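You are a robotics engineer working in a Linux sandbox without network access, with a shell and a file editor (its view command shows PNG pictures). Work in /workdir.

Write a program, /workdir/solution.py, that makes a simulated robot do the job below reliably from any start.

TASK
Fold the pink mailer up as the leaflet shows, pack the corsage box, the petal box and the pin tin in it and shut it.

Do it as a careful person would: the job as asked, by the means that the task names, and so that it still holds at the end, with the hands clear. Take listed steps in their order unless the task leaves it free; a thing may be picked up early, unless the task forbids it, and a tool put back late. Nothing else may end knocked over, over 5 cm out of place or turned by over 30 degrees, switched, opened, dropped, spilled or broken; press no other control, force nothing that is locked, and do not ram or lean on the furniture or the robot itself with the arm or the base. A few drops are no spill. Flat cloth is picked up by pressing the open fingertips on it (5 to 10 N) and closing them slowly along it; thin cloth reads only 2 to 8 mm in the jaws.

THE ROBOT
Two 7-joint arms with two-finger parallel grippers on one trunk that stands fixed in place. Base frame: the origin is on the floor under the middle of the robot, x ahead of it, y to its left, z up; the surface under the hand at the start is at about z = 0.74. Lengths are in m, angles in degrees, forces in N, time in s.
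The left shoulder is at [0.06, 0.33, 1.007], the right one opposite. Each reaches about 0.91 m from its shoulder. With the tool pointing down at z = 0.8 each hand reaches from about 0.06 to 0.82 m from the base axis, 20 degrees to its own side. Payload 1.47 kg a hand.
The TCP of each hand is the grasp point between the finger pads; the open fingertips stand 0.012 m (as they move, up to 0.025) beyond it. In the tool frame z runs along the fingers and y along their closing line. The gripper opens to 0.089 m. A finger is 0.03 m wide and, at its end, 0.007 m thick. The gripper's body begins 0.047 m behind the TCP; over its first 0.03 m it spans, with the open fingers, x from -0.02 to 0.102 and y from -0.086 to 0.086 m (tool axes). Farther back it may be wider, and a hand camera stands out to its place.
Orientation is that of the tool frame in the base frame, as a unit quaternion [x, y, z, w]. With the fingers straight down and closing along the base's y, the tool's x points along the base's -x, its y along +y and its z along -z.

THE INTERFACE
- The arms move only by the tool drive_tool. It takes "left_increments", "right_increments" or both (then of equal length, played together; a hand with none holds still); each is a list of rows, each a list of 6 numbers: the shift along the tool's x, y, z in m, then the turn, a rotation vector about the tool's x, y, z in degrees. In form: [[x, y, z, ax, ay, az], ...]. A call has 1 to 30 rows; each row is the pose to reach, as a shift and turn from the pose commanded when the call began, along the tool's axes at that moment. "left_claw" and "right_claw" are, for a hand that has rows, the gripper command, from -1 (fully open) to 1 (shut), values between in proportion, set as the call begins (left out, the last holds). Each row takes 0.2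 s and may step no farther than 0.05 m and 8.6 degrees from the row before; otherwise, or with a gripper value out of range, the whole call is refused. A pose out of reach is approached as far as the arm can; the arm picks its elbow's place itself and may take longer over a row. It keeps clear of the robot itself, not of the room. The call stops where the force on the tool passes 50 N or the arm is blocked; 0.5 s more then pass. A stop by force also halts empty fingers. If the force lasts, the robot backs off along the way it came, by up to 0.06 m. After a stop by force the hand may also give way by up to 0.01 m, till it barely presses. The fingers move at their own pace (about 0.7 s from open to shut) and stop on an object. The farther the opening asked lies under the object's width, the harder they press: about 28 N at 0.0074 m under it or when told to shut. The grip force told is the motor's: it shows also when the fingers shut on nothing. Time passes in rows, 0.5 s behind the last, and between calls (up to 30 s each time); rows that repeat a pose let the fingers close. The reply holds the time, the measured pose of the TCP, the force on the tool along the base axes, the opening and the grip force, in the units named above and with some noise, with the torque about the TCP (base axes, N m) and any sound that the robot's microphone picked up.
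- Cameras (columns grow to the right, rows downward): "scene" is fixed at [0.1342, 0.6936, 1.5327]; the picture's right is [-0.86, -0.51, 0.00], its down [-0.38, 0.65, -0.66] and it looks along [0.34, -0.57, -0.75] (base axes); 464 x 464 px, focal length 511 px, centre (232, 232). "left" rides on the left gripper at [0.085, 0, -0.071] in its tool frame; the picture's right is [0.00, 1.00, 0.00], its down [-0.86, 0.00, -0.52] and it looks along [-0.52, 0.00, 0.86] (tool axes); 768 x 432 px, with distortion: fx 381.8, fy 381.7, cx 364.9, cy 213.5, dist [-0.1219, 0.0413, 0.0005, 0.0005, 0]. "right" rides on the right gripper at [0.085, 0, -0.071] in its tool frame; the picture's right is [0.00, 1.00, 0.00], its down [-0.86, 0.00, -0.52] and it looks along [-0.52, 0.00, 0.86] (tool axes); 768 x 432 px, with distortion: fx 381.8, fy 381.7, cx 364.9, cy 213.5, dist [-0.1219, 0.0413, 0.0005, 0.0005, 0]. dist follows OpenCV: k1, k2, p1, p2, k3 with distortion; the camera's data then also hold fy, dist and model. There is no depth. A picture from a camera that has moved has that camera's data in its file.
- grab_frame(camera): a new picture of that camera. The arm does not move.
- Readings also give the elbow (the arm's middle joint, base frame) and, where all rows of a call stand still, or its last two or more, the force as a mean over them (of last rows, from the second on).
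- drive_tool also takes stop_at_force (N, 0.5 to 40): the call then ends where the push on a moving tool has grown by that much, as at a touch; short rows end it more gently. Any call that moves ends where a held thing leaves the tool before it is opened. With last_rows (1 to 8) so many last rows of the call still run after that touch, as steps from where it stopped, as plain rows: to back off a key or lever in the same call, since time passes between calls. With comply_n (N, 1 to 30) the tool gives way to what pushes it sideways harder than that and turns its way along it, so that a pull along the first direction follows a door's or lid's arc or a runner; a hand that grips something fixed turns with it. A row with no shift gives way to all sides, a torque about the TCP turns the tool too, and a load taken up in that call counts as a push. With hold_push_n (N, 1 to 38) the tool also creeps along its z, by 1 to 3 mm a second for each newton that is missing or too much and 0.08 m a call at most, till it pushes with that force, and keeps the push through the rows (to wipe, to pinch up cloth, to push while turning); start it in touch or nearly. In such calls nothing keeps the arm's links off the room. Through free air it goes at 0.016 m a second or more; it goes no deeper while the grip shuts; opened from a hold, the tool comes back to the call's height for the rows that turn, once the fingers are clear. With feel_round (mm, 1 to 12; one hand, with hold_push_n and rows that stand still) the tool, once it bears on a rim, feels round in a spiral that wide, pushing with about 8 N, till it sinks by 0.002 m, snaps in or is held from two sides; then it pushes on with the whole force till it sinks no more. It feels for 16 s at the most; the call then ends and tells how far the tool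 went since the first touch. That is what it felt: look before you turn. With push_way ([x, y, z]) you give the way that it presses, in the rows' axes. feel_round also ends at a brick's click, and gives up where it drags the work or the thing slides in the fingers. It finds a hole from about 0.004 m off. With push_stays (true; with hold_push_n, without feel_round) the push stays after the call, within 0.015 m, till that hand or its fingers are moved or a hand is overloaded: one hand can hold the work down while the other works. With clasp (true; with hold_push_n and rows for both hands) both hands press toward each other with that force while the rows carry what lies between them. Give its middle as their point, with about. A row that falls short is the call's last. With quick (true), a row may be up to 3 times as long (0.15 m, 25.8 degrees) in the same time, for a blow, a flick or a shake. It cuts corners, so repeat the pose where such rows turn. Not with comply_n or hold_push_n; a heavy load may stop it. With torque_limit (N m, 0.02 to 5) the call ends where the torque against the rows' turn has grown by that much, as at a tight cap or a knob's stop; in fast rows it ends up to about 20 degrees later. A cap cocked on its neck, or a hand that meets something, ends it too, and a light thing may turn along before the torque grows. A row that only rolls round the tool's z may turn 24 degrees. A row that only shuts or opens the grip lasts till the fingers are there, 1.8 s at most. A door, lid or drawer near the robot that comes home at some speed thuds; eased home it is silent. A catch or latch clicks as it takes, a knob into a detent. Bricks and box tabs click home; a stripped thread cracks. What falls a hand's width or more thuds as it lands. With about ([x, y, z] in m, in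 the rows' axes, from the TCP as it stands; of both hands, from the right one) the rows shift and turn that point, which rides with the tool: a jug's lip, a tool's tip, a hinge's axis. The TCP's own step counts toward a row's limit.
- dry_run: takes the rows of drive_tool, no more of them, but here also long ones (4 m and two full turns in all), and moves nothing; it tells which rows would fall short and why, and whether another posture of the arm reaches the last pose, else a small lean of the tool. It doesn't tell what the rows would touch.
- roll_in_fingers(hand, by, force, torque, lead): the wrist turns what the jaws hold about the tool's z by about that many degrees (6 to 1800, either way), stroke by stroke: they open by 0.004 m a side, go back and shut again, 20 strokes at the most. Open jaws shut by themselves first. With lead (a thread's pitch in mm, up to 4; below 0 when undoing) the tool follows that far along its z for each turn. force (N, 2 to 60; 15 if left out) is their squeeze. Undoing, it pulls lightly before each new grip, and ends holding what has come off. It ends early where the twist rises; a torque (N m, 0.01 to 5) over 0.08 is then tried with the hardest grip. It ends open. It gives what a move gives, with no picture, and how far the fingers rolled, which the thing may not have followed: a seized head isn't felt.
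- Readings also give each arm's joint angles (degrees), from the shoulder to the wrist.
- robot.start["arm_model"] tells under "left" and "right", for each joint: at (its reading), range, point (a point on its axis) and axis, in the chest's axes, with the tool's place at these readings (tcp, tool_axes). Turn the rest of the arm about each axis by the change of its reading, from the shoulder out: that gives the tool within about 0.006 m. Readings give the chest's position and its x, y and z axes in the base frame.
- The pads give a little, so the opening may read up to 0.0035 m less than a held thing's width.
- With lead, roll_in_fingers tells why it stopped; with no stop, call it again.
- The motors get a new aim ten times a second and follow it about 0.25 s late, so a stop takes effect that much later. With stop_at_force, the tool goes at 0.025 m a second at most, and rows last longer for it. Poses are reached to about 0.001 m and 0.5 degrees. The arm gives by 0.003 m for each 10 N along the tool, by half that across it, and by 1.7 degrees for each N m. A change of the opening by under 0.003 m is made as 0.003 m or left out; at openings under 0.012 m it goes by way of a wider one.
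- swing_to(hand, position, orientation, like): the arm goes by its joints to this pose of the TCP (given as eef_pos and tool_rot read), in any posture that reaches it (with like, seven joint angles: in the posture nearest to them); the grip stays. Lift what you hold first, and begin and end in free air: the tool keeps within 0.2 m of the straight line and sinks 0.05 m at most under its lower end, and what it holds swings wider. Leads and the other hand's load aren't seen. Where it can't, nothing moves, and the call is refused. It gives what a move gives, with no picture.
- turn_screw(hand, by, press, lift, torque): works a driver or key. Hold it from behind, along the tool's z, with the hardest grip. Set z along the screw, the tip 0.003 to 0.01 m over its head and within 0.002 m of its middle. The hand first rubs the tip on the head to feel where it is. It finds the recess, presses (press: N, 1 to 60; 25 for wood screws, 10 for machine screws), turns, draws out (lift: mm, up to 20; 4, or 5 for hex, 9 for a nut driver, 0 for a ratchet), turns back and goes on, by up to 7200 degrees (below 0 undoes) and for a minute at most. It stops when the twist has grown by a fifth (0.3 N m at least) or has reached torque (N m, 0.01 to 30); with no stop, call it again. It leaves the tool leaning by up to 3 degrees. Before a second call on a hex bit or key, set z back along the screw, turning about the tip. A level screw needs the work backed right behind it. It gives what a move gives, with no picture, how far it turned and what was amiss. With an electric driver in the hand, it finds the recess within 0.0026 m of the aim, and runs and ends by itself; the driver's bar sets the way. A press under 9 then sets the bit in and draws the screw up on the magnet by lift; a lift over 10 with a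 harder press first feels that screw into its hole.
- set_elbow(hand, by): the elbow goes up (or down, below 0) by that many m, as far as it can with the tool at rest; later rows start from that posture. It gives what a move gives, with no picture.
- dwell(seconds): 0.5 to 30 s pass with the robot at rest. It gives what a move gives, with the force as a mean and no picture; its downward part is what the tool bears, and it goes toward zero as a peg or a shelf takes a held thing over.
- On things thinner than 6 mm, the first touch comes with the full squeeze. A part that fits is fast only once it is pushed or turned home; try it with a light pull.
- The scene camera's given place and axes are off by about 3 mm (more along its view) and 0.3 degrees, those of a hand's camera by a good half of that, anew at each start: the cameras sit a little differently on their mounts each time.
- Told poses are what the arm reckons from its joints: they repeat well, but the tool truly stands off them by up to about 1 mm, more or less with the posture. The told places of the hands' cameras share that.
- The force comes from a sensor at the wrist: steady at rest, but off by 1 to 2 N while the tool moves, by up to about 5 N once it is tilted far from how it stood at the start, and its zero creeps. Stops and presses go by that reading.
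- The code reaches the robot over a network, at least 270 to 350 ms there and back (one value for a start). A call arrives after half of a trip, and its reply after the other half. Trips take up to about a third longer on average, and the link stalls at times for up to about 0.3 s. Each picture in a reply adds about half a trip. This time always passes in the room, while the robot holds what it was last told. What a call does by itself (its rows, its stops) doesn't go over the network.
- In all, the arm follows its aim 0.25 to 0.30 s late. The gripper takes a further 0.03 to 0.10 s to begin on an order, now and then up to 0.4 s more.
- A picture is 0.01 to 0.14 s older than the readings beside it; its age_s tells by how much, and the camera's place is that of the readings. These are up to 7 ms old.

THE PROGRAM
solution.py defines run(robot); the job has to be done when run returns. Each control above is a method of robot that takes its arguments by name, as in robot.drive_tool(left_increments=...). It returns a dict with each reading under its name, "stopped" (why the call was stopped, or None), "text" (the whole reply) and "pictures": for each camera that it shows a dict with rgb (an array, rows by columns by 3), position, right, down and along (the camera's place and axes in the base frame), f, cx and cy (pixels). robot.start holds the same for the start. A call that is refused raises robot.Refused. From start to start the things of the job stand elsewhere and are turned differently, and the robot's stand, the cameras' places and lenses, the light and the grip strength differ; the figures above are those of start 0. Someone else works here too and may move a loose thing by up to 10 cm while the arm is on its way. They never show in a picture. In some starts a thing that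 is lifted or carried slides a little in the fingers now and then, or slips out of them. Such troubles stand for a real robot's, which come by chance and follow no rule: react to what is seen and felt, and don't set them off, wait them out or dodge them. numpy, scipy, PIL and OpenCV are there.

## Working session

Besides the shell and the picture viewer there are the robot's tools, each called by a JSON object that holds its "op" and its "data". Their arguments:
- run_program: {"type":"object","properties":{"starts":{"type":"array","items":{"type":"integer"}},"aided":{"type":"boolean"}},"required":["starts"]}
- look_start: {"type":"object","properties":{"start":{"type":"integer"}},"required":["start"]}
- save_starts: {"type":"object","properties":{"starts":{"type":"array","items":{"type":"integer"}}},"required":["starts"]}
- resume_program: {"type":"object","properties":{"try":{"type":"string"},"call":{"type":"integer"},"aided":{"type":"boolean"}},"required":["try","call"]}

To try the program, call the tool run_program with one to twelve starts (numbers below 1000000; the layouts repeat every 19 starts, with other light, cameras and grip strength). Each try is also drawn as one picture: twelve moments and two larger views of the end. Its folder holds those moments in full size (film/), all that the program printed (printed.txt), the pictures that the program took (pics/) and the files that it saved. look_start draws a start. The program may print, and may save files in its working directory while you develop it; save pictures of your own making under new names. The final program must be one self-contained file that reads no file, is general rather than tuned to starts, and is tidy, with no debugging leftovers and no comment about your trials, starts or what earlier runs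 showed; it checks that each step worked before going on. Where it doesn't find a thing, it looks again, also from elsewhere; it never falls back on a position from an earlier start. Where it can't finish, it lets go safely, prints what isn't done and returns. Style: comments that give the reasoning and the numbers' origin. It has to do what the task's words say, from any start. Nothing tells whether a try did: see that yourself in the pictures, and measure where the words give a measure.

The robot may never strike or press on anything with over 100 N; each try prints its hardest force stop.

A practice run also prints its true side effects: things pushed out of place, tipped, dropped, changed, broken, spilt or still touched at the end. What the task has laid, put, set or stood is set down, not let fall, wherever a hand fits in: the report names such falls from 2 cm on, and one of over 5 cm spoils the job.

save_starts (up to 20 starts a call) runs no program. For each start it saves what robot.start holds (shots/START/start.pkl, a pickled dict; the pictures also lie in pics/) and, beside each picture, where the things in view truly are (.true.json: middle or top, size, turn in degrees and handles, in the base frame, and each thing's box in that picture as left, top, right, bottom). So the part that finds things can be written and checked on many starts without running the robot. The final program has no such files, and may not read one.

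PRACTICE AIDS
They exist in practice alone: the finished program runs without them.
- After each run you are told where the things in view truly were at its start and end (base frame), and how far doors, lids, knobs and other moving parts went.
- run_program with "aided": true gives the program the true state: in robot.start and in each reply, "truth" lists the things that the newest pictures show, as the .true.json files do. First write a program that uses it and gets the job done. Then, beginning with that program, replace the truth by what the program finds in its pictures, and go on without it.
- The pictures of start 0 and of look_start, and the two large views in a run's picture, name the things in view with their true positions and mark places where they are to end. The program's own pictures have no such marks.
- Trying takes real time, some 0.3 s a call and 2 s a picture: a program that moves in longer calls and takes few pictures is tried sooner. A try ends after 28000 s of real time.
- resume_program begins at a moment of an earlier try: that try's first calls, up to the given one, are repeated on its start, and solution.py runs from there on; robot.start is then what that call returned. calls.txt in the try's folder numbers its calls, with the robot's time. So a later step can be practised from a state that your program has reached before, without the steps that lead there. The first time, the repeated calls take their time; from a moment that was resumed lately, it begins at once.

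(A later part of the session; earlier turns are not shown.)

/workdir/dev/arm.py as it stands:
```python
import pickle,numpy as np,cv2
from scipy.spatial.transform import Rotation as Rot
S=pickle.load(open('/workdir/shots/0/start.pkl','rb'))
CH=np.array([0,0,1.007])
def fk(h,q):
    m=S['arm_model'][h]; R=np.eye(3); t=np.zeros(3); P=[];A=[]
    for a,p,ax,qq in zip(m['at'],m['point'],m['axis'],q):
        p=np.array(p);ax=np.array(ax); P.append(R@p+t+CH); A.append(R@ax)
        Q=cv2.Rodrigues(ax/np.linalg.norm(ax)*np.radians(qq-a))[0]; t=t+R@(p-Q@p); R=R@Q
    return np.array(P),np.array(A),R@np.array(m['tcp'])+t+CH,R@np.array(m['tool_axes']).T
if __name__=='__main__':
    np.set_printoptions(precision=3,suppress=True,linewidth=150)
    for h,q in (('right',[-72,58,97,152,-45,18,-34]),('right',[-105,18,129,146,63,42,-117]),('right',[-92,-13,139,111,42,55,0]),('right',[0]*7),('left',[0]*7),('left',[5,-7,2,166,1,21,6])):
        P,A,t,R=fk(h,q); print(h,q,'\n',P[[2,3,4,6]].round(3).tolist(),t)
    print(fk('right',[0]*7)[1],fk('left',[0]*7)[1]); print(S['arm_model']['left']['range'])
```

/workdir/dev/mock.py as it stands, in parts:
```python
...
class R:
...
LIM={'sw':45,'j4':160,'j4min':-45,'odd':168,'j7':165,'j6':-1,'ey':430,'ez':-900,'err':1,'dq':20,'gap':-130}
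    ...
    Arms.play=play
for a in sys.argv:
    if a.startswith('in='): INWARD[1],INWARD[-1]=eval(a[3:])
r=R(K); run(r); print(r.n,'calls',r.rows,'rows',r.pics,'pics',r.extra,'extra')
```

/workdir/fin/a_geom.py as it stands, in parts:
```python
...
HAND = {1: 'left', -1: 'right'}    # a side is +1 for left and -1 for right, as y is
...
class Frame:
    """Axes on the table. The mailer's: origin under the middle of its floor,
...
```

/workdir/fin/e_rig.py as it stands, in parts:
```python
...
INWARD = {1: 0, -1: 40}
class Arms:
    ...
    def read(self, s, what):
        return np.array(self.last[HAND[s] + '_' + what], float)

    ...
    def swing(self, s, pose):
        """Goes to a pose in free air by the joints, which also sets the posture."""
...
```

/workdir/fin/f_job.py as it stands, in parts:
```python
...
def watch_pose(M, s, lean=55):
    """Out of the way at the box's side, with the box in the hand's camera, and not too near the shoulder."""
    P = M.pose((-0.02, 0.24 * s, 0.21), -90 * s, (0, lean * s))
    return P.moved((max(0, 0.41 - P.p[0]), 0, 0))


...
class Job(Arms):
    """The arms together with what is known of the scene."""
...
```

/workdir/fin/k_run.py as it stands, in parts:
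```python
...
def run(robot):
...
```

```bash
cd /workdir && timeout 200 python dev/mock.py 0 -v in=0,40 | awk '/^fold_back/{f=1} f{print} /^roll_side-1/{exit}' | cut -c1-170
```

```text
fold_back0.     27 130 l.j7=172 l.ez=891 r.sw=55
    60 d hold 900 [-42, 8, 0, 119, 38, 95, -144] [-47, -35, 93, 126, 83, 53, -91] 
    61 d hold 905 [-42, 8, 0, 119, 38, 95, -144] [-57, -40, 107, 127, 96, 50, -101] 
    62 d hold 906 [-42, 8, 0, 119, 38, 95, -144] [-63, -45, 114, 126, 104, 51, -107] 
    63 d pinch 774 [-42, 8, 0, 119, 38, 95, -144] [-63, -45, 114, 126, 104, 51, -107] 
    64 d hold 909 [-42, 8, 0, 119, 38, 95, -144] [-63, -45, 114, 126, 104, 51, -107] 
    65 d drag 929 [-42, 8, 0, 119, 38, 95, -144] [-77, -52, 116, 115, 101, 58, -107] 
    66 d let_go 916 [-42, 8, 0, 119, 38, 95, -144] [-77, -51, 116, 115, 101, 58, -107] 
    67 d let_go 917 [-42, 8, 0, 119, 38, 95, -144] [-69, -41, 103, 115, 86, 61, -96] 
    68 d hold 900 [-40, 15, 2, 111, 40, 94, -140] [-68, -40, 101, 114, 84, 62, -94] 
    69 d hold 905 [-40, 15, 2, 111, 40, 94, -140] [-74, -46, 111, 115, 94, 58, -102] 
    70 d hold 906 [-40, 15, 2, 111, 40, 94, -140] [-78, -51, 117, 115, 101, 58, -107] 
    71 d pinch 774 [-40, 15, 2, 111, 40, 94, -140] [-78, -51, 117, 115, 101, 58, -107] 
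    72 d hold 909 [-40, 15, 2, 111, 40, 94, -140] [-78, -51, 117, 115, 101, 57, -107] 
    73 d fold_ears 1242 [-36, 61, 28, 72, 18, 82, -168] [-78, -51, 117, 115, 101, 57, -107] l.j7=168
    74 d fold_ears 1245 [-46, 54, 35, 90, 15, 74, -169] [-78, -51, 117, 115, 101, 57, -107] l.j7=169
    75 d fold_ears 1246 [-34, 15, 38, 149, 0, -1, -144] [-78, -51, 117, 115, 101, 57, -107] l.j7=170 l.j6=-1
    76 d fold_ears 1248 [-85, 45, 67, 141, -9, 20, -162] [-78, -51, 117, 115, 101, 57, -107] l.j6=-1
    77 d fold_ears 1249 [-103, 40, 87, 141, -5, 32, -159] [-78, -51, 117, 115, 101, 57, -107] 
    78 d fold_ears 1244 [-147, 27, 148, 165, -29, 31, -119] [-78, -51, 117, 115, 101, 57, -107] l.j4=165
    79 d fold_ears 1245 [-145, 11, 144, 167, -29, 13, -119] [-78, -51, 117, 115, 101, 57, -107] l.j4=167
    80 d fold_ears 1246 [-50, 21, 53, 134, -8, 45, -136] [-78, -51, 117, 115, 101, 57, -107] l.j4=168 l.j7=165
    81 d fold_ears 1248 [-78, 20, 68, 146, 4, 28, -160] [-78, -51, 117, 115, 101, 57, -107] 
    82 d fold_ears 1249 [-120, 17, 110, 143, 7, 45, -159] [-78, -51, 117, 115, 101, 57, -107] 
    83 d park 891 [-95, 29, 65, 113, 22, 83, -124] [-78, -51, 117, 115, 101, 57, -107] 
    84 SWING swing 784 [-38, 15, 0, 111, 40, 94, -140] [-78, -51, 117, 115, 101, 57, -107] 
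fold_ears1      17 106 l.j4=168 l.j7=170 l.j6=-1
    85 d let_go 916 [-38, 15, 0, 111, 40, 94, -140] [-78, -51, 117, 115, 101, 58, -107] 
    86 d let_go 917 [-38, 15, 0, 111, 40, 94, -140] [-70, -41, 105, 115, 86, 60, -96] 
    87 d hold 900 [-23, -14, 15, 143, 43, 65, -122] [-73, -18, 86, 133, 83, 71, -125] 
    88 SWING swing 784 [-23, -14, 15, 143, 43, 65, -122] [-78, -38, 83, 133, 94, 89, -125] 
    89 d hold 905 [-21, -3, 16, 147, 48, 52, -131] [-78, -38, 83, 133, 94, 89, -125] 
    90 d hold 906 [-21, 6, 17, 147, 52, 44, -138] [-78, -38, 83, 133, 94, 89, -125] 
    91 d pinch 774 [-21, 6, 17, 147, 52, 44, -138] [-78, -38, 83, 133, 94, 89, -125] 
    92 d hold 909 [-21, 6, 17, 147, 53, 43, -138] [-78, -38, 83, 133, 94, 89, -125] 
    93 d fold_ears 1242 [-21, 6, 17, 147, 53, 43, -138] [-130, -72, 124, 74, 105, 95, -165] r.sw=53 r.j7=167
    94 d fold_ears 1245 [-21, 6, 17, 147, 53, 43, -138] [-118, -70, 118, 89, 109, 97, -169] r.sw=56 r.j7=169
    95 d fold_ears 1246 [-21, 6, 17, 147, 53, 43, -138] [-74, -101, 85, 100, 107, 76, -138] r.sw=102 r.j7=170
    96 d fold_ears 1248 [-21, 6, 17, 147, 53, 43, -138] [-72, -95, 93, 122, 133, 85, -161] r.sw=102
    97 d fold_ears 1249 [-21, 6, 17, 147, 53, 43, -138] [-72, -91, 82, 125, 124, 92, -159] r.sw=94
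    98 d fold_ears 1244 [-21, 6, 17, 147, 53, 43, -138] [-59, -99, 75, 112, 91, 98, -134] r.sw=106
    99 d fold_ears 1245 [-21, 6, 17, 147, 53, 43, -138] [-57, -104, 81, 113, 97, 94, -133] r.sw=106
    100 d fold_ears 1246 [-21, 6, 17, 147, 53, 43, -138] [-86, -92, 84, 89, 104, 107, -138] r.sw=106
    101 d fold_ears 1248 [-21, 6, 17, 147, 53, 43, -138] [-71, -95, 86, 117, 114, 96, -151] r.sw=97
    102 d fold_ears 1249 [-21, 6, 17, 147, 53, 43, -138] [-73, -90, 76, 116, 105, 103, -150] r.sw=97
    103 d park 891 [-21, 6, 17, 147, 53, 43, -138] [-83, -66, 77, 134, 109, 115, -121] r.sw=94
    104 SWING swing 784 [-21, 6, 17, 147, 53, 43, -138] [-78, -38, 83, 133, 94, 89, -125] 
fold_ears-1     20 117 r.sw=106 r.j7=170
    105 d hold 909 [-21, 6, 17, 147, 52, 44, -138] [-78, -38, 83, 133, 94, 89, -125] 
    106 d raise_side 1271 [-26, 6, 13, 144, 54, 58, -144] [-88, -40, 109, 148, 126, 75, -72] 
    107 d raise_side 1272 [-26, 6, 13, 144, 54, 58, -144] [-85, -41, 112, 145, 132, 70, -69] 
    108 d raise_side 1273 [-21, 7, 17, 147, 53, 43, -138] [-77, -38, 108, 143, 129, 61, -64] 
    109 d raise_side 1275 [-21, 7, 17, 147, 53, 43, -138] [-63, -45, 108, 124, 93, 33, -16] 
    110 d raise_side 1276 [-21, 7, 17, 147, 53, 43, -138] [-61, -25, 82, 148, 111, 56, -61] 
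    111 d park 891 [-21, 7, 17, 147, 53, 43, -138] [-74, -22, 85, 133, 85, 75, -125] 
    112 SWING swing 784 [-21, 7, 17, 147, 53, 43, -138] [-78, -38, 83, 133, 94, 89, -125] 
raise_side-1     8  62 
    113 d let_go 916 [-21, 6, 17, 147, 52, 44, -138] [-78, -38, 83, 133, 94, 89, -125] 
    114 d let_go 917 [-22, -12, 15, 144, 44, 61, -125] [-78, -38, 83, 133, 94, 89, -125] 
    115 d hold 900 [-37, 15, -1, 111, 40, 95, -141] [-66, -55, 92, 114, 94, 75, -94] r.sw=58
    116 SWING swing 784 [-37, 15, -1, 111, 40, 95, -141] [-68, -39, 102, 114, 83, 61, -94] 
    117 d hold 905 [-37, 15, -1, 111, 40, 95, -141] [-75, -45, 112, 115, 94, 58, -102] 
    118 d hold 906 [-37, 15, -1, 111, 40, 95, -141] [-78, -50, 118, 115, 100, 57, -107] 
    119 d pinch 774 [-37, 15, -1, 111, 40, 95, -141] [-78, -50, 118, 115, 100, 57, -107] 
    120 d hold 909 [-37, 15, -1, 111, 40, 95, -141] [-78, -50, 118, 115, 100, 57, -107] 
    121 d raise_side 1271 [-37, 27, -8, 123, 57, 74, -86] [-82, -45, 120, 122, 114, 63, -123] 
    122 d raise_side 1272 [-34, 24, -6, 130, 61, 69, -87] [-82, -45, 120, 122, 114, 63, -123] 
    123 d raise_side 1273 [-32, 16, -5, 135, 62, 65, -83] [-79, -50, 118, 115, 101, 57, -108] 
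    124 d raise_side 1275 [-15, -11, 11, 154, 65, 31, -60] [-79, -50, 118, 115, 101, 57, -108] 
    125 d raise_side 1276 [-34, 11, -10, 128, 54, 76, -76] [-79, -50, 118, 115, 101, 57, -108] 
    126 d park 891 [-35, 15, -3, 111, 41, 95, -141] [-79, -50, 118, 115, 101, 57, -108] 
raise_side1     14  83 r.sw=58
    127 d hold 909 [-35, 15, -3, 111, 41, 95, -141] [-79, -50, 118, 115, 101, 57, -108] 
    128 d roll_side 1320 [-32, 16, -7, 136, 66, 56, -92] [-79, -50, 118, 115, 101, 57, -108] 
    129 d roll_side 1321 [-16, -11, 9, 155, 73, 26, -72] [-79, -50, 118, 115, 101, 57, -108] 
    130 d roll_side 1322 [-31, -7, 50, 163, 40, -6, -21] [-79, -50, 118, 115, 101, 57, -108] l.j4=163 l.j6=-6
    131 d roll_side 1324 [-119, -9, 125, 164, -12, -18, 20] [-79, -50, 118, 115, 101, 57, -108] l.j4=165 l.j6=-18 l.dq=22
    132 d roll_side 1330 [-120, -9, 125, 165, -12, -18, 20] [-79, -50, 118, 115, 101, 57, -108] l.j4=165 l.j6=-18
    133 d roll_side 1330 [-120, -7, 123, 165, -13, -17, 18] [-79, -50, 118, 115, 101, 57, -108] l.j4=165 l.j6=-17
    134 d roll_side 1330 [-119, -6, 121, 165, -12, -17, 16] [-79, -50, 118, 115, 101, 57, -108] l.j4=165 l.j6=-17
    135 d roll_side 1333 [-130, -12, 131, 164, -20, -21, 25] [-79, -50, 118, 115, 101, 57, -108] l.j4=165 l.j6=-21
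    136 d roll_side 1336 [-106, 1, 129, 151, 102, -10, -82] [-79, -50, 118, 115, 101, 57, -108] l.j4=165 l.j6=-21 l.err=37 l.dq=60
    137 d roll_side 1338 [-62, 15, 83, 142, 108, -24, -98] [-79, -50, 118, 115, 101, 57, -108] l.j6=-27 l.err=41 l.dq=20
    138 d roll_side 1339 [-49, 13, 70, 148, 88, -21, -75] [-79, -50, 118, 115, 101, 57, -108] l.j6=-24
    139 d roll_side 1340 [-67, 12, 87, 138, 122, -24, -113] [-79, -50, 118, 115, 101, 57, -108] l.j6=-24 l.dq=24
    140 d park 891 [-33, 126, 180, 126, 124, -126, -177] [-79, -50, 118, 115, 101, 57, -108] l.sw=180 l.odd=180 l.j7=177 l.j6=-134 l.ez=809 l.err=155 l.dq=31
    141 d unwind 801 [-31, 110, 184, 105, 120, -131, -182] [-79, -50, 118, 115, 101, 57, -108] l.sw=179 l.odd=184 l.j7=182 l.j6=-131 l.ez=895 l.err=133
    142 SWING swing 784 [-40, 9, 0, 100, 42, 108, -130] [-79, -50, 118, 115, 101, 57, -108] 
    143 d unwind 803 [-39, 15, 0, 111, 40, 94, -140] [-79, -50, 118, 115, 101, 57, -108] 
roll_side1      17 130 l.sw=180 l.j4=165 l.odd=184 l.j7=182 l.j6=-134 l.ez=809 l.err=155 l.dq=60
    144 d let_go 916 [-39, 15, 0, 111, 40, 94, -140] [-78, -50, 118, 115, 100, 57, -107] 
    145 d let_go 917 [-39, 15, 0, 111, 40, 94, -140] [-70, -40, 106, 115, 85, 59, -96] 
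    146 d hold 900 [-23, -14, 15, 143, 43, 65, -123] [-73, -16, 86, 133, 82, 69, -125] 
    147 SWING swing 784 [-23, -14, 15, 143, 43, 65, -123] [-78, -38, 83, 133, 94, 89, -125] 
    148 d hold 905 [-22, -3, 17, 147, 48, 52, -131] [-78, -38, 83, 133, 94, 89, -125] 
    149 d hold 906 [-21, 6, 17, 147, 52, 44, -138] [-78, -38, 83, 133, 94, 89, -125] 
    150 d pinch 774 [-21, 6, 17, 147, 52, 44, -138] [-78, -38, 83, 133, 94, 89, -125] 
    151 d hold 909 [-21, 6, 17, 147, 53, 43, -138] [-78, -38, 83, 133, 94, 89, -125] 
    152 d roll_side 1320 [-21, 6, 17, 147, 53, 43, -138] [-70, -51, 102, 148, 133, 59, -63] r.sw=49
    153 d roll_side 1321 [-21, 6, 17, 147, 53, 43, -138] [-58, -52, 103, 128, 97, 33, -18] r.sw=51
    154 d roll_side 1322 [-21, 6, 17, 147, 53, 43, -138] [-61, -70, 102, 109, 65, 45, 19] r.sw=66
    155 d roll_side 1324 [-21, 6, 17, 147, 53, 43, -138] [-63, -72, 107, 109, 69, 42, 18] r.sw=66
    156 d roll_side 1330 [-21, 6, 17, 147, 53, 43, -138] [-63, -72, 107, 110, 69, 41, 18] r.sw=66
    157 d roll_side 1330 [-21, 6, 17, 147, 53, 43, -138] [-62, -71, 107, 111, 69, 41, 17] r.sw=65
    158 d roll_side 1330 [-21, 6, 17, 147, 53, 43, -138] [-62, -71, 107, 112, 70, 41, 16] r.sw=65
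    159 d roll_side 1333 [-21, 6, 17, 147, 53, 43, -138] [-62, -72, 108, 112, 71, 39, 16] r.sw=65
    160 d roll_side 1336 [-21, 6, 17, 147, 53, 43, -138] [-59, -67, 99, 113, 63, 47, 17] r.sw=66
    161 d roll_side 1338 [-21, 6, 17, 147, 53, 43, -138] [-64, -68, 101, 110, 65, 45, 16] r.sw=66
    162 d roll_side 1339 [-21, 6, 17, 147, 53, 43, -138] [-65, -70, 105, 110, 67, 43, 15] r.sw=65
    163 d roll_side 1340 [-21, 6, 17, 147, 53, 43, -138] [-63, -67, 99, 109, 63, 47, 16] r.sw=66
    164 d park 891 [-21, 6, 17, 147, 53, 43, -138] [-61, -3, 78, 133, 74, 57, -122] r.sw=61
    165 SWING swing 784 [-21, 6, 17, 147, 53, 43, -138] [-78, -38, 83, 133, 94, 89, -125] 
roll_side-1     22 143 r.sw=66Traceback (most recent call last):
  File "/workdir/dev/mock.py", line 99, in <module>
    r=R(K); run(r); print(r.n,'calls',r.rows,'rows',r.pics,'pics',r.extra,'extra')
            ~~~^^^
  File "<string>", line 1726, in run
  File "<string>", line 1717, in close_box
  File "<string>", line 954, in achieve
  File "/workdir/dev/mock.py", line 87, in f
    n,rows=r.n,r.rows; r.reset(); fn(job,*a); print('%-14s %3d %3d'%(fn.__name__[:11]+str(a[0])[:2] if a else fn.__name__,r.n-n,r.rows-rows),show(r.st))
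                                  ~~^^^^^^^^
  File "<string>", line 1642, in shut_lid
  File "<string>", line 1626, in tuck_flap
  File "<string>", line 755, in go
  File "<string>", line 731, in play
  File "<string>", line 684, in call
  File "/workdir/dev/mock.py", line 55, in drive_tool
    s.rows+=n; return s.out('d')
                      ~~~~~^^^^^
  File "/workdir/dev/mock.py", line 39, in out
    print('   ',s.n,name,fr.name,fr.lineno,*[np.round(s.q[h]).astype(int).tolist() for h in s.q],show(s.call))
    ~~~~~^^^^^^^^^^^^^^^^^^^^^^^^^^^^^^^^^^^^^^^^^^^^^^^^^^^^^^^^^^^^^^^^^^^^^^^^^^^^^^^^^^^^^^^^^^^^^^^^^^^^^
BrokenPipeError: [Errno 32] Broken pipe
```

```bash
cd /workdir && python - <<'E'
s=open('dev/mock.py').read()
s=s.replace("r=R(K); run(r)","for a in sys.argv:\n    if a.startswith('x:'): exec(a[2:])\nr=R(K); run(r)")
open('dev/mock.py','w').write(s)
E
for k in 0 8; do for x in 0.51 0.54; do echo == $k $x; timeout 200 python dev/mock.py $k in=0,35 x:WALLS_X=$x | grep -v "^survey\|^The" ; done; done
```

```text
== 0 0.51
calibrate        7  69 l.j4=162
lift_front      16 119 r.odd=172 r.dq=23
crease_fron0.    6  72 r.sw=82
fold_back0.     26 130 l.j7=172 l.ez=891 r.sw=52
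fold_ears1      20 115 l.j4=162 l.j4min=42 l.odd=184 l.j7=179 l.j6=1 l.err=38 l.dq=46 r.sw=49
fold_ears-1     20 117 r.sw=106 r.j7=170
raise_side-1     7  62 
raise_side1     13  83 
roll_side1      14 122 l.j6=-19 l.err=19 l.dq=60
roll_side-1     22 143 r.sw=64
packco          12 100 r.sw=70
packpe          12 111 r.sw=65 r.j7=168
packpi          12  90 
fold_lid_parts  43 203 r.odd=172 r.dq=32
shut_lid        15 187 r.sw=56
260 calls 1775 rows 63 pics 15 extra
== 0 0.54
calibrate        7  69 l.j4=162
lift_front      16 119 r.odd=172 r.dq=23
crease_fron0.    6  72 r.sw=82
fold_back0.     26 130 l.j7=172 l.ez=891 r.sw=52
fold_ears1      20 115 l.sw=179 l.j4min=-111 l.ez=717 l.err=17 l.dq=30 r.sw=51
fold_ears-1     20 117 r.sw=104 r.j4min=45 r.j7=170
raise_side-1     7  62 
raise_side1     13  83 
roll_side1      14 122 l.j6=-17 l.dq=36
roll_side-1     21 143 r.sw=60
packco          12 100 r.sw=68
packpe          12 111 r.sw=64 r.j7=167 r.dq=20
packpi          12  90 
fold_lid_parts  43 203 r.odd=172 r.dq=32
shut_lid        15 187 r.sw=56
259 calls 1780 rows 63 pics 14 extra
== 8 0.51
calibrate        7  77 l.j4=171 l.j7=170
lift_front      15 119 l.j4=160 r.sw=56 r.odd=178 r.j6=-14 r.ez=880 r.dq=26
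crease_fron0.    6  72 r.sw=79 gap=118
fold_back0.     26 130 l.ez=889 r.sw=50
fold_ears1      18 106 l.j4=165 l.j4min=41 l.j7=170 l.j6=1 r.sw=49
fold_ears-1     21 125 r.sw=165 r.j4min=-57 r.odd=168 r.ez=831 r.err=93 r.dq=26
raise_side-1     7  62 r.sw=45
raise_side1     13  84 
roll_side1      17 130 l.sw=66 l.j4=162 l.odd=170 l.j6=-21 l.err=6 l.dq=37
roll_side-1     20 143 r.sw=63
packco          12  79 
packpe          12  83 
packpi          12  93 
fold_lid_parts  43 204 r.odd=172 r.dq=26
shut_lid        15 187 r.sw=60
259 calls 1751 rows 63 pics 13 extra
== 8 0.54
calibrate        7  77 l.j4=171 l.j7=170
lift_front      15 119 l.j4=160 r.sw=56 r.odd=178 r.j6=-14 r.ez=880 r.dq=26
crease_fron0.    6  72 r.sw=79 gap=118
fold_back0.     26 130 l.ez=889 r.sw=50
fold_ears1      20 114 l.sw=162 l.j4min=13 l.odd=183 l.j7=177 l.err=61 l.dq=32 r.sw=51
fold_ears-1     19 117 r.j4min=24 r.odd=173 r.j7=169 r.err=116 r.dq=26
raise_side-1     7  62 
raise_side1     13  83 
roll_side1      17 130 l.j4min=30 l.j6=-124 l.err=6 l.dq=56
roll_side-1     20 143 r.sw=62
packco          12  79 
packpe          12  83 
packpi          12  93 
fold_lid_parts  43 204 r.odd=172 r.dq=26
shut_lid        15 187 r.sw=60
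259 calls 1754 rows 63 pics 13 extra
```

```bash
cd /workdir && mkdir -p /tmp/scan && rm -f /tmp/scan/*; for k in 0 8; do (for i in -30,10 -15,20 0,30 15,40 30,50 45,60; do timeout 200 python dev/mock.py $k in=$i | sed "s/^/$k [$i] /" ; done > /tmp/scan/$k) & done; wait; cat /tmp/scan/* | sed 's/[lr]\.sw=[0-8]\?[0-9] \?\b//g' | awk '{k=$3; $3=""; $4="";$5=""; if (NF>5) a[k]=a[k] "\n   " $0} END{for(k in a) print k a[k]}' | grep -v "^The\|mailer" | cut -c1-130
```

```text
calibrate
   0 [-30,10]    l.j4=161 l.err=2 l.dq=33
   0 [-15,20]    l.j4=162
   0 [0,30]    l.j4=162
   0 [15,40]    l.j4=162 l.j7=168
   0 [30,50]    l.j4=161 l.j7=170 l.err=13 l.dq=39
   0 [45,60]    l.j7=170
   8 [-30,10]    l.j4=168
   8 [-15,20]    l.j4=170
   8 [0,30]    l.j4=171 l.j7=170
   8 [15,40]    l.j4=169 l.j7=171 l.dq=28
   8 [30,50]    l.j4=168 l.j7=171 l.dq=29
   8 [45,60]    l.j4=166 l.odd=194 l.j7=177 l.err=22 l.dq=29
260
   8 [30,50]    rows 63 pics 14 extra
   0 [-30,10]    folded, packed and shut.
   0 [-15,20]    folded, packed and shut.
   0 [0,30]    folded, packed and shut.
   0 [15,40]    folded, packed and shut.
   0 [30,50]    folded, packed and shut.
   0 [45,60]    folded, packed and shut.
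   8 [-30,10]    folded, packed and shut.
   8 [-15,20]    folded, packed and shut.
   8 [0,30]    folded, packed and shut.
   8 [15,40]    folded, packed and shut.
   8 [30,50]    folded, packed and shut.
   8 [45,60]    folded, packed and shut.
fold_lid_parts
   0 [-30,10]    l.sw=126 l.odd=176 l.j7=173 l.err=16 l.dq=30 r.odd=172
   0 [-15,20]    l.err=4 l.dq=23 r.odd=171 r.ey=435
   0 [0,30]    r.odd=172
   0 [15,40]    r.odd=172 r.dq=22
   0 [30,50]    r.odd=172 r.ey=431 r.dq=21
   0 [45,60]    r.odd=172 r.ey=431
   8 [-30,10]    l.err=1 l.dq=23 r.odd=172 r.ey=452 r.dq=31
   8 [-15,20]    l.dq=23 r.ey=443 r.dq=21
   8 [0,30]    r.odd=172 r.err=4 r.dq=34
   8 [15,40]    r.err=2 r.dq=30
261
   0 [45,60]    rows 63 pics 18 extra
270
   0 [15,40]    rows 63 pics 23 extra
shut_lid
   0 [-30,10]    r.odd=171 r.j7=170 r.dq=26
   0 [-15,20]    r.odd=171 r.j7=168 r.dq=22
   0 [0,30]    r.err=10
   8 [-30,10]    r.j7=172 r.err=21 r.dq=35
   8 [-15,20]    r.j7=172 r.err=4 r.dq=30
   8 [45,60]    gap=110
262
   0 [0,30]    rows 63 pics 20 extra
roll_side1
   0 [-30,10]    l.sw=180 l.j4=165 l.odd=184 l.j7=182 l.j6=-134 l.ez=809 l.err=155 l.dq=60
   0 [0,30]    l.sw=180 l.j4=165 l.odd=184 l.j7=182 l.j6=-134 l.ez=809 l.err=155 l.dq=60
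   0 [15,40]    l.sw=180 l.j4=165 l.odd=184 l.j7=182 l.j6=-134 l.ez=809 l.err=155 l.dq=60
   0 [30,50]    gap=108
   0 [45,60]    gap=83
   8 [-30,10]    l.j4=168 l.j6=-22 l.err=8 l.dq=48
   8 [-15,20]    l.j6=-15 l.err=4 l.dq=22
   8 [0,30]    l.j4=165 l.j6=-10 l.err=37 l.dq=60
   8 [15,40]    l.j4=168 l.j6=-22 l.err=10 l.dq=52
   8 [30,50]    gap=98
   8 [45,60]    gap=59 l.j4=160
raise_side-1
   0 [-30,10]    r.dq=25
   0 [-15,20]    r.dq=20
   0 [0,30]    r.dq=27
282
   8 [-15,20]    rows 63 pics 23 extra
255
   8 [-30,10]    rows 63 pics 15 extra
raise_side1
   0 [30,50]    l.dq=20
   0 [45,60]    l.dq=20 gap=124
   8 [-30,10]    l.dq=21
   8 [30,50]    l.err=2 l.dq=25
packco
   0 [15,40]    r.j7=166
   0 [30,50]    r.j7=168
   0 [45,60]    l.dq=21 r.j7=169
   8 [-30,10]    l.dq=24
   8 [15,40]    r.j7=167
   8 [30,50]    r.j7=169
   8 [45,60]    l.err=4 l.dq=29 r.j7=171
256
   8 [15,40]    rows 63 pics 16 extra
257
   8 [0,30]    rows 63 pics 13 extra
lift_front
   0 [-30,10]    r.dq=29
   0 [-15,20]    r.dq=23
   0 [0,30]    r.odd=172 r.dq=23
   0 [15,40]    r.odd=172 r.dq=23
   0 [30,50]    r.j4=161 r.odd=171 r.ez=891
   0 [45,60]    r.ez=880
   8 [-30,10]    l.dq=27 r.dq=29
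   8 [-15,20]    l.j4=160 r.j6=1 r.dq=30
   8 [0,30]    l.j4=160 r.odd=174 r.j6=-14 r.err=8 r.dq=54
   8 [15,40]    l.j4=160 r.odd=172 r.j6=-15 r.ez=866
   8 [30,50]    l.j4=160 r.j6=-19 r.ez=853
   8 [45,60]    l.odd=191 l.j7=175 r.j6=-1 r.ez=852
packpe
   0 [-15,20]    r.j7=165
   0 [0,30]    r.j7=167 r.err=2
   0 [15,40]    r.j7=168
   0 [30,50]    r.j7=169
   0 [45,60]    r.j7=169
   8 [30,50]    r.j7=166
   8 [45,60]    r.j7=166
276
   0 [-30,10]    rows 63 pics 21 extra
   0 [-15,20]    rows 63 pics 25 extra
crease_fron0.
   0 [-30,10]    r.odd=171 r.ey=441
   0 [30,50]    r.sw=101 gap=116
   0 [45,60]    r.sw=113 r.ez=887 gap=48
   8 [-30,10]    gap=121
   8 [-15,20]    r.dq=21
   8 [0,30]    gap=119
   8 [15,40]    gap=112
   8 [30,50]    r.sw=93 gap=111
   8 [45,60]    r.sw=102 gap=70
259
   8 [45,60]    rows 63 pics 15 extra
268
   0 [30,50]    rows 63 pics 20 extra
fold_ears-1
   0 [-30,10]    r.sw=106 r.j7=171 l.dq=23
   0 [-15,20]    r.sw=106 r.j7=171
   0 [0,30]    r.sw=106 r.j7=171
   0 [15,40]    r.sw=106 r.j7=170
   0 [30,50]    r.sw=107 r.j7=169
   0 [45,60]    r.sw=109 r.j7=168
   8 [-30,10]    r.sw=178 r.j4min=19 r.err=66 r.dq=36 l.err=2 l.dq=25
   8 [-15,20]    r.sw=180 r.j4min=-65 r.ez=785 r.err=66 r.dq=37
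   8 [0,30]    r.sw=166 r.j4min=-64 r.odd=168 r.ez=814 r.err=67 r.dq=37
   8 [15,40]    r.sw=165 r.j4min=-64 r.odd=169 r.ez=815 r.err=67 r.dq=37
   8 [30,50]    r.sw=137 r.j4min=19 r.ez=865 r.err=69 r.dq=36 l.dq=23
   8 [45,60]    r.sw=142 r.j4min=9 r.ez=852 r.err=69 r.dq=35 gap=79
fold_ears1
   0 [-30,10]    l.j4=167 l.j6=-1
   0 [-15,20]    l.j4=167 l.j6=-1
   0 [0,30]    l.j4=168 l.j7=170 l.j6=-1
   0 [15,40]    l.j4=168 l.j7=171 l.j6=-1
   0 [30,50]    l.j4=168 l.j7=171 l.j6=-1
   0 [45,60]    l.j4=168 l.j7=171 l.j6=-1
   8 [-30,10]    l.j4=169 l.j6=-1
   8 [-15,20]    l.j4=169 l.j7=168 l.j6=-1
   8 [0,30]    l.j4=169 l.j7=170 l.j6=-1
   8 [15,40]    l.j4=169 l.j7=170 l.j6=-1
   8 [30,50]    l.j4=169 l.j7=171 l.j6=-1
   8 [45,60]    l.j4=169 l.j7=171 l.j6=-1
roll_side-1
   0 [-30,10]    r.j6=-0 l.dq=20
   8 [-30,10]    l.err=2 l.dq=25
   8 [30,50]    l.dq=20
fold_back0.
   0 [-30,10]    l.ez=875
   0 [-15,20]    l.ez=876
   0 [0,30]    l.j7=172 l.ez=891
   0 [15,40]    l.j7=172 l.ez=891
   0 [30,50]    l.j7=172 l.ez=891
   0 [45,60]    l.j7=172 l.ez=891
   8 [-30,10]    l.ez=874
   8 [-15,20]    l.ez=883
   8 [0,30]    l.ez=889
   8 [15,40]    l.j7=169 l.ez=891
   8 [30,50]    l.j7=169 l.ez=891
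   8 [45,60]    l.j7=170 l.ez=891
```

```bash
cd /workdir && python - <<'E'
s=open('dev/mock.py').read()
s=s.replace("r=R(K); run(r); print(r.n,'calls',r.rows,'rows',r.pics,'pics',r.extra,'extra')",
'''def one(fn,x,y,psi,inw,*a,state={}):
    global r
    r=R(K); job=Job(r); job.state=dict(x=x,y=y,psi=psi,front=87,back=86,lid=-8); job.state.update(state); INWARD[1],INWARD[-1]=inw
    job.things={}; job.station=job.box; job.edge=Frame(EDGE,y,0)
    for s in HAND: job.aim[s]=watch_pose(job.box,s); job.swing(s,job.aim[s])
    print((x,y,psi,inw),end=' ')
    try: fn(job,*a)
    except Exception as e: print('EXC',repr(e))
if __name__=='__main__' and '-lib' not in sys.argv:
    r=R(K); run(r); print(r.n,'calls',r.rows,'rows',r.pics,'pics',r.extra,'extra')''')
open('dev/mock.py','w').write(s)
E
cat > /tmp/s1.py <<'E'
import sys; sys.argv=['m','8','-lib']
exec(open('/workdir/dev/mock.py').read())
LIM['sw']=95
for y in (0.2,0.32,0.38):
  for x in (0.42,0.45,0.48):
    for psi in (-15,0):
      one(fold_ears,x,y,psi,(0,35),-1)
E
python /tmp/s1.py | cut -c1-150
```

```text
(0.42, 0.2, -15, (0, 35)) fold_ears-1     16 109 r.j7=174
(0.42, 0.2, 0, (0, 35)) fold_ears-1     17 109 r.sw=103 r.j7=173
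(0.45, 0.2, -15, (0, 35)) fold_ears-1     16 109 r.j7=172
(0.45, 0.2, 0, (0, 35)) fold_ears-1     17 109 r.sw=105 r.j7=171
(0.48, 0.2, -15, (0, 35)) fold_ears-1     16 109 r.j7=171
(0.48, 0.2, 0, (0, 35)) fold_ears-1     17 109 r.sw=106 r.j7=170
(0.42, 0.32, -15, (0, 35)) fold_ears-1     17 109 
(0.42, 0.32, 0, (0, 35)) fold_ears-1     16 109 r.j7=168
(0.45, 0.32, -15, (0, 35)) fold_ears-1     17 109 
(0.45, 0.32, 0, (0, 35)) fold_ears-1     16 109 r.j7=168
(0.48, 0.32, -15, (0, 35)) fold_ears-1     17 109 l.dq=21
(0.48, 0.32, 0, (0, 35)) fold_ears-1     16 109 r.j7=168
(0.42, 0.38, -15, (0, 35)) fold_ears-1     16 109 l.dq=23
(0.42, 0.38, 0, (0, 35)) fold_ears-1     16 109 
(0.45, 0.38, -15, (0, 35)) fold_ears-1     16 109 l.dq=32
(0.45, 0.38, 0, (0, 35)) fold_ears-1     16 109 r.j4min=31
(0.48, 0.38, -15, (0, 35)) fold_ears-1     19 117 l.dq=30 r.j4min=33
(0.48, 0.38, 0, (0, 35)) fold_ears-1     16 109 r.sw=126 r.j4min=22 r.err=18
```

```bash
cd /workdir && cat > /tmp/s2.py <<'E'
import sys; sys.argv=['m','8','-lib']
exec(open('/workdir/dev/mock.py').read())
LIM['sw']=95; LIM['j6']=-15
for y,psi in ((0.2,0),(0.32,12),(0.32,0),(0.32,-12)):
  for x in (0.48,0.52):
    for i in (-25,25):
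      one(roll_side,x,y,psi,(i,35),1)
E
python /tmp/s2.py | cut -c1-150
```

```text
(0.48, 0.2, 0, (-25, 35)) roll_side1      19 135 
(0.48, 0.2, 0, (25, 35)) roll_side1      22 143 
(0.52, 0.2, 0, (-25, 35)) roll_side1      19 135 l.j6=-1 l.dq=33
(0.52, 0.2, 0, (25, 35)) roll_side1      19 135 l.j6=-7 l.err=9 l.dq=52
(0.48, 0.32, 12, (-25, 35)) roll_side1      18 135 
(0.48, 0.32, 12, (25, 35)) roll_side1      21 143 
(0.52, 0.32, 12, (-25, 35)) roll_side1      18 135 l.j6=0 l.dq=29
(0.52, 0.32, 12, (25, 35)) roll_side1      21 143 l.j4=160 l.j6=-20 l.err=20 l.dq=55
(0.48, 0.32, 0, (-25, 35)) roll_side1      19 135 l.j6=-5 l.err=2 l.dq=33
(0.48, 0.32, 0, (25, 35)) roll_side1      19 135 l.j4=162 l.j6=-20 l.err=1 l.dq=45
(0.52, 0.32, 0, (-25, 35)) roll_side1      19 135 l.j6=-20
(0.52, 0.32, 0, (25, 35)) roll_side1      19 135 l.j6=2 l.err=3 l.dq=47
(0.48, 0.32, -12, (-25, 35)) roll_side1      19 135 l.j6=2
(0.48, 0.32, -12, (25, 35)) roll_side1      19 135 l.j6=6 l.dq=29
(0.52, 0.32, -12, (-25, 35)) roll_side1      19 135 l.j6=-1
(0.52, 0.32, -12, (25, 35)) roll_side1      19 135 l.j4min=42 l.j6=13 l.dq=22
```

```bash
cd /workdir && cat > /tmp/s2.py <<'E'
import sys; sys.argv=['m','8','-lib']
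exec(open('/workdir/dev/mock.py').read())
LIM['sw']=10; LIM['j6']=-60
for y,psi in ((0.2,0),(0.32,0)):
    for i in (-60,-50,-40,-30,-20,-10,0,10,20,30,40):
      one(roll_side,0.48,y,psi,(i,35),1)
E
python /tmp/s2.py | sed 's/r\.[a-z0-9]*=[-0-9]* *//g' | cut -c1-150; grep -n "roll_side" runs/046_start0/trace.txt | head -30 | cut -c1-260
```

```text
(0.48, 0.2, 0, (-60, 35)) roll_side1      22 143 l.sw=180 l.j4=165 l.odd=184 l.j7=182 l.j6=-134 l.ez=809 l.err=155 l.dq=60 
(0.48, 0.2, 0, (-50, 35)) roll_side1      22 143 l.sw=180 l.j4=165 l.odd=184 l.j7=182 l.j6=-134 l.ez=809 l.err=155 l.dq=60 
(0.48, 0.2, 0, (-40, 35)) roll_side1      22 143 l.sw=180 l.j4=165 l.odd=184 l.j7=182 l.j6=-134 l.ez=809 l.err=155 l.dq=60 
(0.48, 0.2, 0, (-30, 35)) roll_side1      19 135 l.sw=51 l.j6=33 
(0.48, 0.2, 0, (-20, 35)) roll_side1      19 135 l.sw=42 l.j6=17 
(0.48, 0.2, 0, (-10, 35)) roll_side1      22 143 l.sw=180 l.j4=165 l.odd=184 l.j7=182 l.j6=-134 l.ez=809 l.err=155 l.dq=60 
(0.48, 0.2, 0, (0, 35)) roll_side1      22 143 l.sw=180 l.j4=165 l.odd=184 l.j7=182 l.j6=-134 l.ez=809 l.err=155 l.dq=60 
(0.48, 0.2, 0, (10, 35)) roll_side1      22 143 l.sw=180 l.j4=165 l.odd=184 l.j7=182 l.j6=-134 l.ez=809 l.err=155 l.dq=60 
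(0.48, 0.2, 0, (20, 35)) roll_side1      22 143 l.sw=180 l.j4=165 l.odd=184 l.j7=182 l.j6=-134 l.ez=809 l.err=155 l.dq=60 
(0.48, 0.2, 0, (30, 35)) roll_side1      19 135 l.sw=66 l.j6=48 
(0.48, 0.2, 0, (40, 35)) roll_side1      19 135 l.sw=78 l.j6=58 
(0.48, 0.32, 0, (-60, 35)) roll_side1      20 135 l.sw=60 l.j4=164 l.j6=-18 l.err=1 l.dq=41 
(0.48, 0.32, 0, (-50, 35)) roll_side1      22 143 l.sw=50 l.j4=162 l.j6=-19 l.dq=43 
(0.48, 0.32, 0, (-40, 35)) roll_side1      19 135 l.sw=40 l.j6=18 
(0.48, 0.32, 0, (-30, 35)) roll_side1      19 135 l.sw=34 l.j6=-5 l.err=4 l.dq=34 
(0.48, 0.32, 0, (-20, 35)) roll_side1      19 135 l.sw=24 l.j6=-4 l.dq=33 
(0.48, 0.32, 0, (-10, 35)) roll_side1      19 135 l.sw=11 l.j6=-2 l.dq=32 
(0.48, 0.32, 0, (0, 35)) roll_side1      19 135 l.j6=-0 l.dq=28 
(0.48, 0.32, 0, (10, 35)) roll_side1      19 135 l.sw=14 l.j4=160 l.j6=-1 l.dq=31 
(0.48, 0.32, 0, (20, 35)) roll_side1      19 135 l.sw=25 l.j4=161 l.j6=-3 l.err=2 l.dq=43 
(0.48, 0.32, 0, (30, 35)) roll_side1      19 135 l.sw=44 l.j6=38 
(0.48, 0.32, 0, (40, 35)) roll_side1      19 135 l.sw=65 l.j6=58 gap=87
131:#171 t=350 roll_side:1260 | l [-20, 268, 52] F[1, 0, 2] w46.5 | r [-61, -56, 51] F[-1, 0, 6] w2.8 | front=90 back=88 LO=41 LFE=86 RO=41 LBE=84 RFE=86 RBE=84 LW=7 lid=-6 | q [-95, 25, 57, 141, 50, 36, -81] [-84, -49, 121, 112, 97, 58, -111] ey-88
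132:#172 t=354 roll_side:1261 | l [-22, 144, 113] F[1, 1, 2] w46.5 | r [-61, -55, 51] F[0, 1, 6] w2.8 | front=90 back=88 LO=88 LFE=90 RO=41 LBE=89 LT=4 RFE=86 RBE=83 LI=3 LW=7 lid=-6 | q [-79, -34, 70, 155, 91, 51, -74] [-84, -49, 121, 112, 97, 58, -111] ey-88
133:#173 t=358 roll_side:1262 | l [-25, 83, 91] F[0, 1, 3] w46.5 | r [-61, -55, 51] F[-1, -2, 6] w2.8 | front=90 back=88 LO=90 LFE=90 RO=41 LBE=90 LT=82 RFE=86 RBE=83 LI=9 LW=7 lid=-6 | q [-66, -45, 88, 154, 92, 29, -50] [-84, -49, 121, 112, 97, 58, -111] ey-8
134:#174 t=361 roll_side:1264 | l [-26, 83, 48] F[1, -1, 3] w46.0 | r [-62, -56, 51] F[-1, -1, 7] w2.8 | front=90 back=87 LO=90 LFE=90 RO=41 LBE=90 LT=99 RFE=86 RBE=83 LI=40 LW=7 lid=-6 | q [-78, -39, 103, 151, 108, 21, -64] [-84, -49, 121, 112, 97, 58, -111] 
135:#175 t=364 roll_side:1270 | l [-26, 88, 48] F[1, 2, 2] w33.1 | r [-61, -56, 51] F[-1, -1, 6] w2.8 | front=90 back=87 LO=90 LFE=90 RO=41 LBE=90 LT=99 RFE=86 RBE=83 LI=52 LW=7 lid=-6 | q [-78, -39, 102, 152, 108, 21, -65] [-84, -49, 121, 112, 97, 58, -111] e
136:#176 t=365 roll_side:1270 | l [-27, 94, 50] F[2, -1, -1] w23.9 | r [-62, -56, 51] F[0, 0, 5] w2.8 | front=90 back=87 LO=89 LFE=90 RO=41 LBE=90 LT=97 RFE=86 RBE=83 LI=64 LW=7 lid=-6 | q [-79, -38, 101, 152, 108, 22, -66] [-84, -49, 121, 112, 97, 58, -111] e
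137:#177 t=367 roll_side:1270 | l [-27, 102, 52] F[1, 3, 1] w9.7 | r [-62, -55, 51] F[-1, -1, 6] w2.8 | front=91 back=87 LO=90 LFE=90 RO=41 LBE=90 LT=71 RFE=87 RBE=83 LI=109 LW=7 lid=-6 | q [-79, -38, 100, 152, 106, 22, -66] [-84, -49, 121, 112, 97, 58, -111] 
138:#178 t=369 roll_side:1273 | l [-26, 101, 52] F[1, 0, 0] w9.2 | r [-62, -55, 51] F[0, 0, 1] w2.8 | front=90 back=87 LO=90 LFE=90 RO=41 LBE=90 LT=71 RFE=86 RBE=83 LI=109 LW=7 lid=-6 | q [-79, -38, 100, 152, 106, 22, -66] [-84, -49, 121, 112, 97, 58, -111] ey
139:#179 t=372 roll_side:1276 | l [-28, 98, 118] F[1, 0, 1] w25.3 | r [-62, -56, 51] F[0, 0, 0] w2.8 | front=90 back=87 LO=90 LFE=90 RO=41 LBE=90 LT=79 RFE=86 RBE=83 LI=101 LW=7 lid=-6 | q [-58, -37, 76, 157, 80, 24, -46] [-84, -49, 121, 112, 97, 58, -111] ey-
140:#180 t=374 roll_side:1278 | l [-5, 98, 104] F[1, 0, 1] w0.0 | r [-62, -56, 51] F[0, 1, 0] w2.8 | front=90 back=87 LO=90 LFE=90 RO=41 LBE=90 LT=79 RFE=86 RBE=83 LI=100 LW=7 lid=-6 | q [-69, -31, 87, 152, 84, 18, -51] [-84, -49, 121, 112, 97, 58, -111] ey-88
141:#181 t=378 roll_side:1279 | l [-5, 99, 94] F[1, 0, 2] w0.0 | r [-62, -55, 51] F[0, 0, 2] w2.8 | front=90 back=87 LO=90 LFE=90 RO=41 LBE=90 LT=90 RFE=86 RBE=83 LI=89 LW=7 lid=-6 | q [-73, -30, 91, 151, 87, 16, -54] [-84, -49, 121, 112, 97, 58, -111] ey-88
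143:#182 t=379 roll_side:1280 | l [-4, 99, 121] F[1, 0, 1] w0.0 | r [-62, -56, 51] F[0, 0, 0] w2.8 | front=90 back=87 LO=90 LFE=90 RO=41 LBE=90 LT=90 RFE=86 RBE=83 LI=89 LW=7 lid=-6 | q [-64, -33, 80, 153, 77, 21, -45] [-84, -49, 121, 112, 97, 58, -111] ey-88
152:#195 t=401 roll_side:1260 | l [-62, 56, 53] F[-3, 0, 10] w2.8 | r [-21, -270, 53] F[0, 0, 0] w46.0 | front=90 back=88 LO=90 LFE=90 RO=40 LBE=90 LT=90 RFE=86 RBE=83 LI=90 LW=7 lid=-8 | q [-66, 11, 63, 148, 46, 36, -130] [-86, -38, 112, 140, 125, 53, -72] ey
153:#196 t=405 roll_side:1261 | l [-62, 56, 53] F[-2, 0, 11] w3.2 | r [-24, -147, 112] F[0, 0, 0] w46.0 | front=90 back=88 LO=90 LFE=90 RO=87 LBE=90 LT=90 RFE=89 RBE=83 RT=3 LI=90 LW=7 lid=-8 RI=3 | q [-66, 11, 63, 148, 47, 36, -130] [-69, -39, 114, 125, 92, 2
154:#197 t=409 roll_side:1262 | l [-62, 56, 53] F[-2, 0, 12] w3.2 | r [-27, -84, 91] F[0, 0, 3] w46.7 | front=90 back=88 LO=90 LFE=90 RO=90 LBE=90 LT=90 RFE=90 RBE=90 RT=76 LI=90 LW=7 lid=-8 RI=11 | q [-66, 11, 63, 148, 47, 36, -130] [-66, -62, 108, 109, 59, 3
155:#198 t=412 roll_side:1264 | l [-62, 56, 53] F[-2, 0, 11] w3.2 | r [-27, -84, 48] F[0, 1, 3] w46.7 | front=90 back=88 LO=90 LFE=90 RO=90 LBE=90 LT=90 RFE=90 RBE=90 RT=99 LI=90 LW=7 lid=-8 RI=47 | q [-66, 11, 63, 148, 47, 36, -130] [-69, -65, 114, 109, 64, 3
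156:#199 t=413 roll_side:1270 | l [-62, 56, 53] F[-2, 1, 10] w3.2 | r [-28, -89, 48] F[0, 3, 0] w33.6 | front=90 back=88 LO=90 LFE=90 RO=90 LBE=90 LT=90 RFE=90 RBE=90 RT=99 LI=90 LW=7 lid=-8 RI=54 | q [-66, 11, 63, 148, 47, 36, -130] [-68, -64, 114, 110, 64, 3
157:#200 t=416 roll_side:1270 | l [-62, 56, 53] F[-1, -1, 11] w2.8 | r [-28, -94, 49] F[0, 4, 0] w23.2 | front=90 back=88 LO=90 LFE=90 RO=89 LBE=90 LT=90 RFE=90 RBE=90 RT=93 LI=90 LW=7 lid=-8 RI=70 | q [-66, 11, 63, 148, 47, 36, -130] [-68, -64, 114, 111, 65, 
158:#201 t=417 roll_side:1270 | l [-63, 56, 53] F[-1, -4, 13] w2.8 | r [-28, -100, 52] F[0, 2, -3] w9.7 | front=90 back=88 LO=90 LFE=90 RO=90 LBE=90 LT=90 RFE=90 RBE=90 RT=72 LI=90 LW=7 lid=-8 RI=108 | q [-66, 11, 63, 148, 47, 36, -130] [-68, -63, 113, 112, 64
159:#202 t=420 roll_side:1273 | l [-62, 56, 53] F[-1, 0, 2] w2.8 | r [-28, -101, 51] F[0, 0, 0] w9.7 | front=90 back=88 LO=90 LFE=90 RO=90 LBE=90 LT=90 RFE=90 RBE=90 RT=73 LI=90 LW=7 lid=-8 RI=108 | q [-66, 11, 63, 148, 47, 36, -130] [-68, -63, 113, 112, 64, 3
160:#203 t=422 roll_side:1276 | l [-62, 56, 53] F[0, 1, 1] w2.8 | r [-29, -100, 118] F[0, 0, 0] w25.3 | front=90 back=88 LO=90 LFE=90 RO=90 LBE=90 LT=90 RFE=90 RBE=90 RT=78 LI=90 LW=7 lid=-8 RI=102 | q [-66, 11, 63, 148, 46, 36, -130] [-63, -59, 105, 112, 58, 
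161:#204 t=424 roll_side:1278 | l [-62, 56, 53] F[0, 0, 1] w2.8 | r [-7, -99, 103] F[0, 1, 0] w0.0 | front=90 back=88 LO=90 LFE=90 RO=90 LBE=90 LT=90 RFE=90 RBE=90 RT=78 LI=90 LW=7 lid=-8 RI=101 | q [-66, 11, 63, 148, 46, 36, -130] [-69, -60, 108, 109, 59, 38,
162:#205 t=428 roll_side:1279 | l [-62, 56, 53] F[0, 1, 2] w2.8 | r [-7, -98, 95] F[-2, 0, 3] w0.0 | front=90 back=88 LO=90 LFE=90 RO=90 LBE=90 LT=90 RFE=90 RBE=90 RT=88 LI=90 LW=7 lid=-8 RI=91 | q [-66, 11, 63, 148, 47, 36, -130] [-69, -61, 109, 109, 60, 36, 
164:#206 t=429 roll_side:1280 | l [-62, 56, 53] F[0, 1, 1] w2.8 | r [-7, -99, 121] F[0, 1, 0] w0.0 | front=90 back=88 LO=90 LFE=90 RO=90 LBE=90 LT=90 RFE=90 RBE=90 RT=88 LI=90 LW=7 lid=-8 RI=91 | q [-66, 11, 63, 148, 46, 36, -130] [-68, -60, 106, 108, 56, 41, 
```

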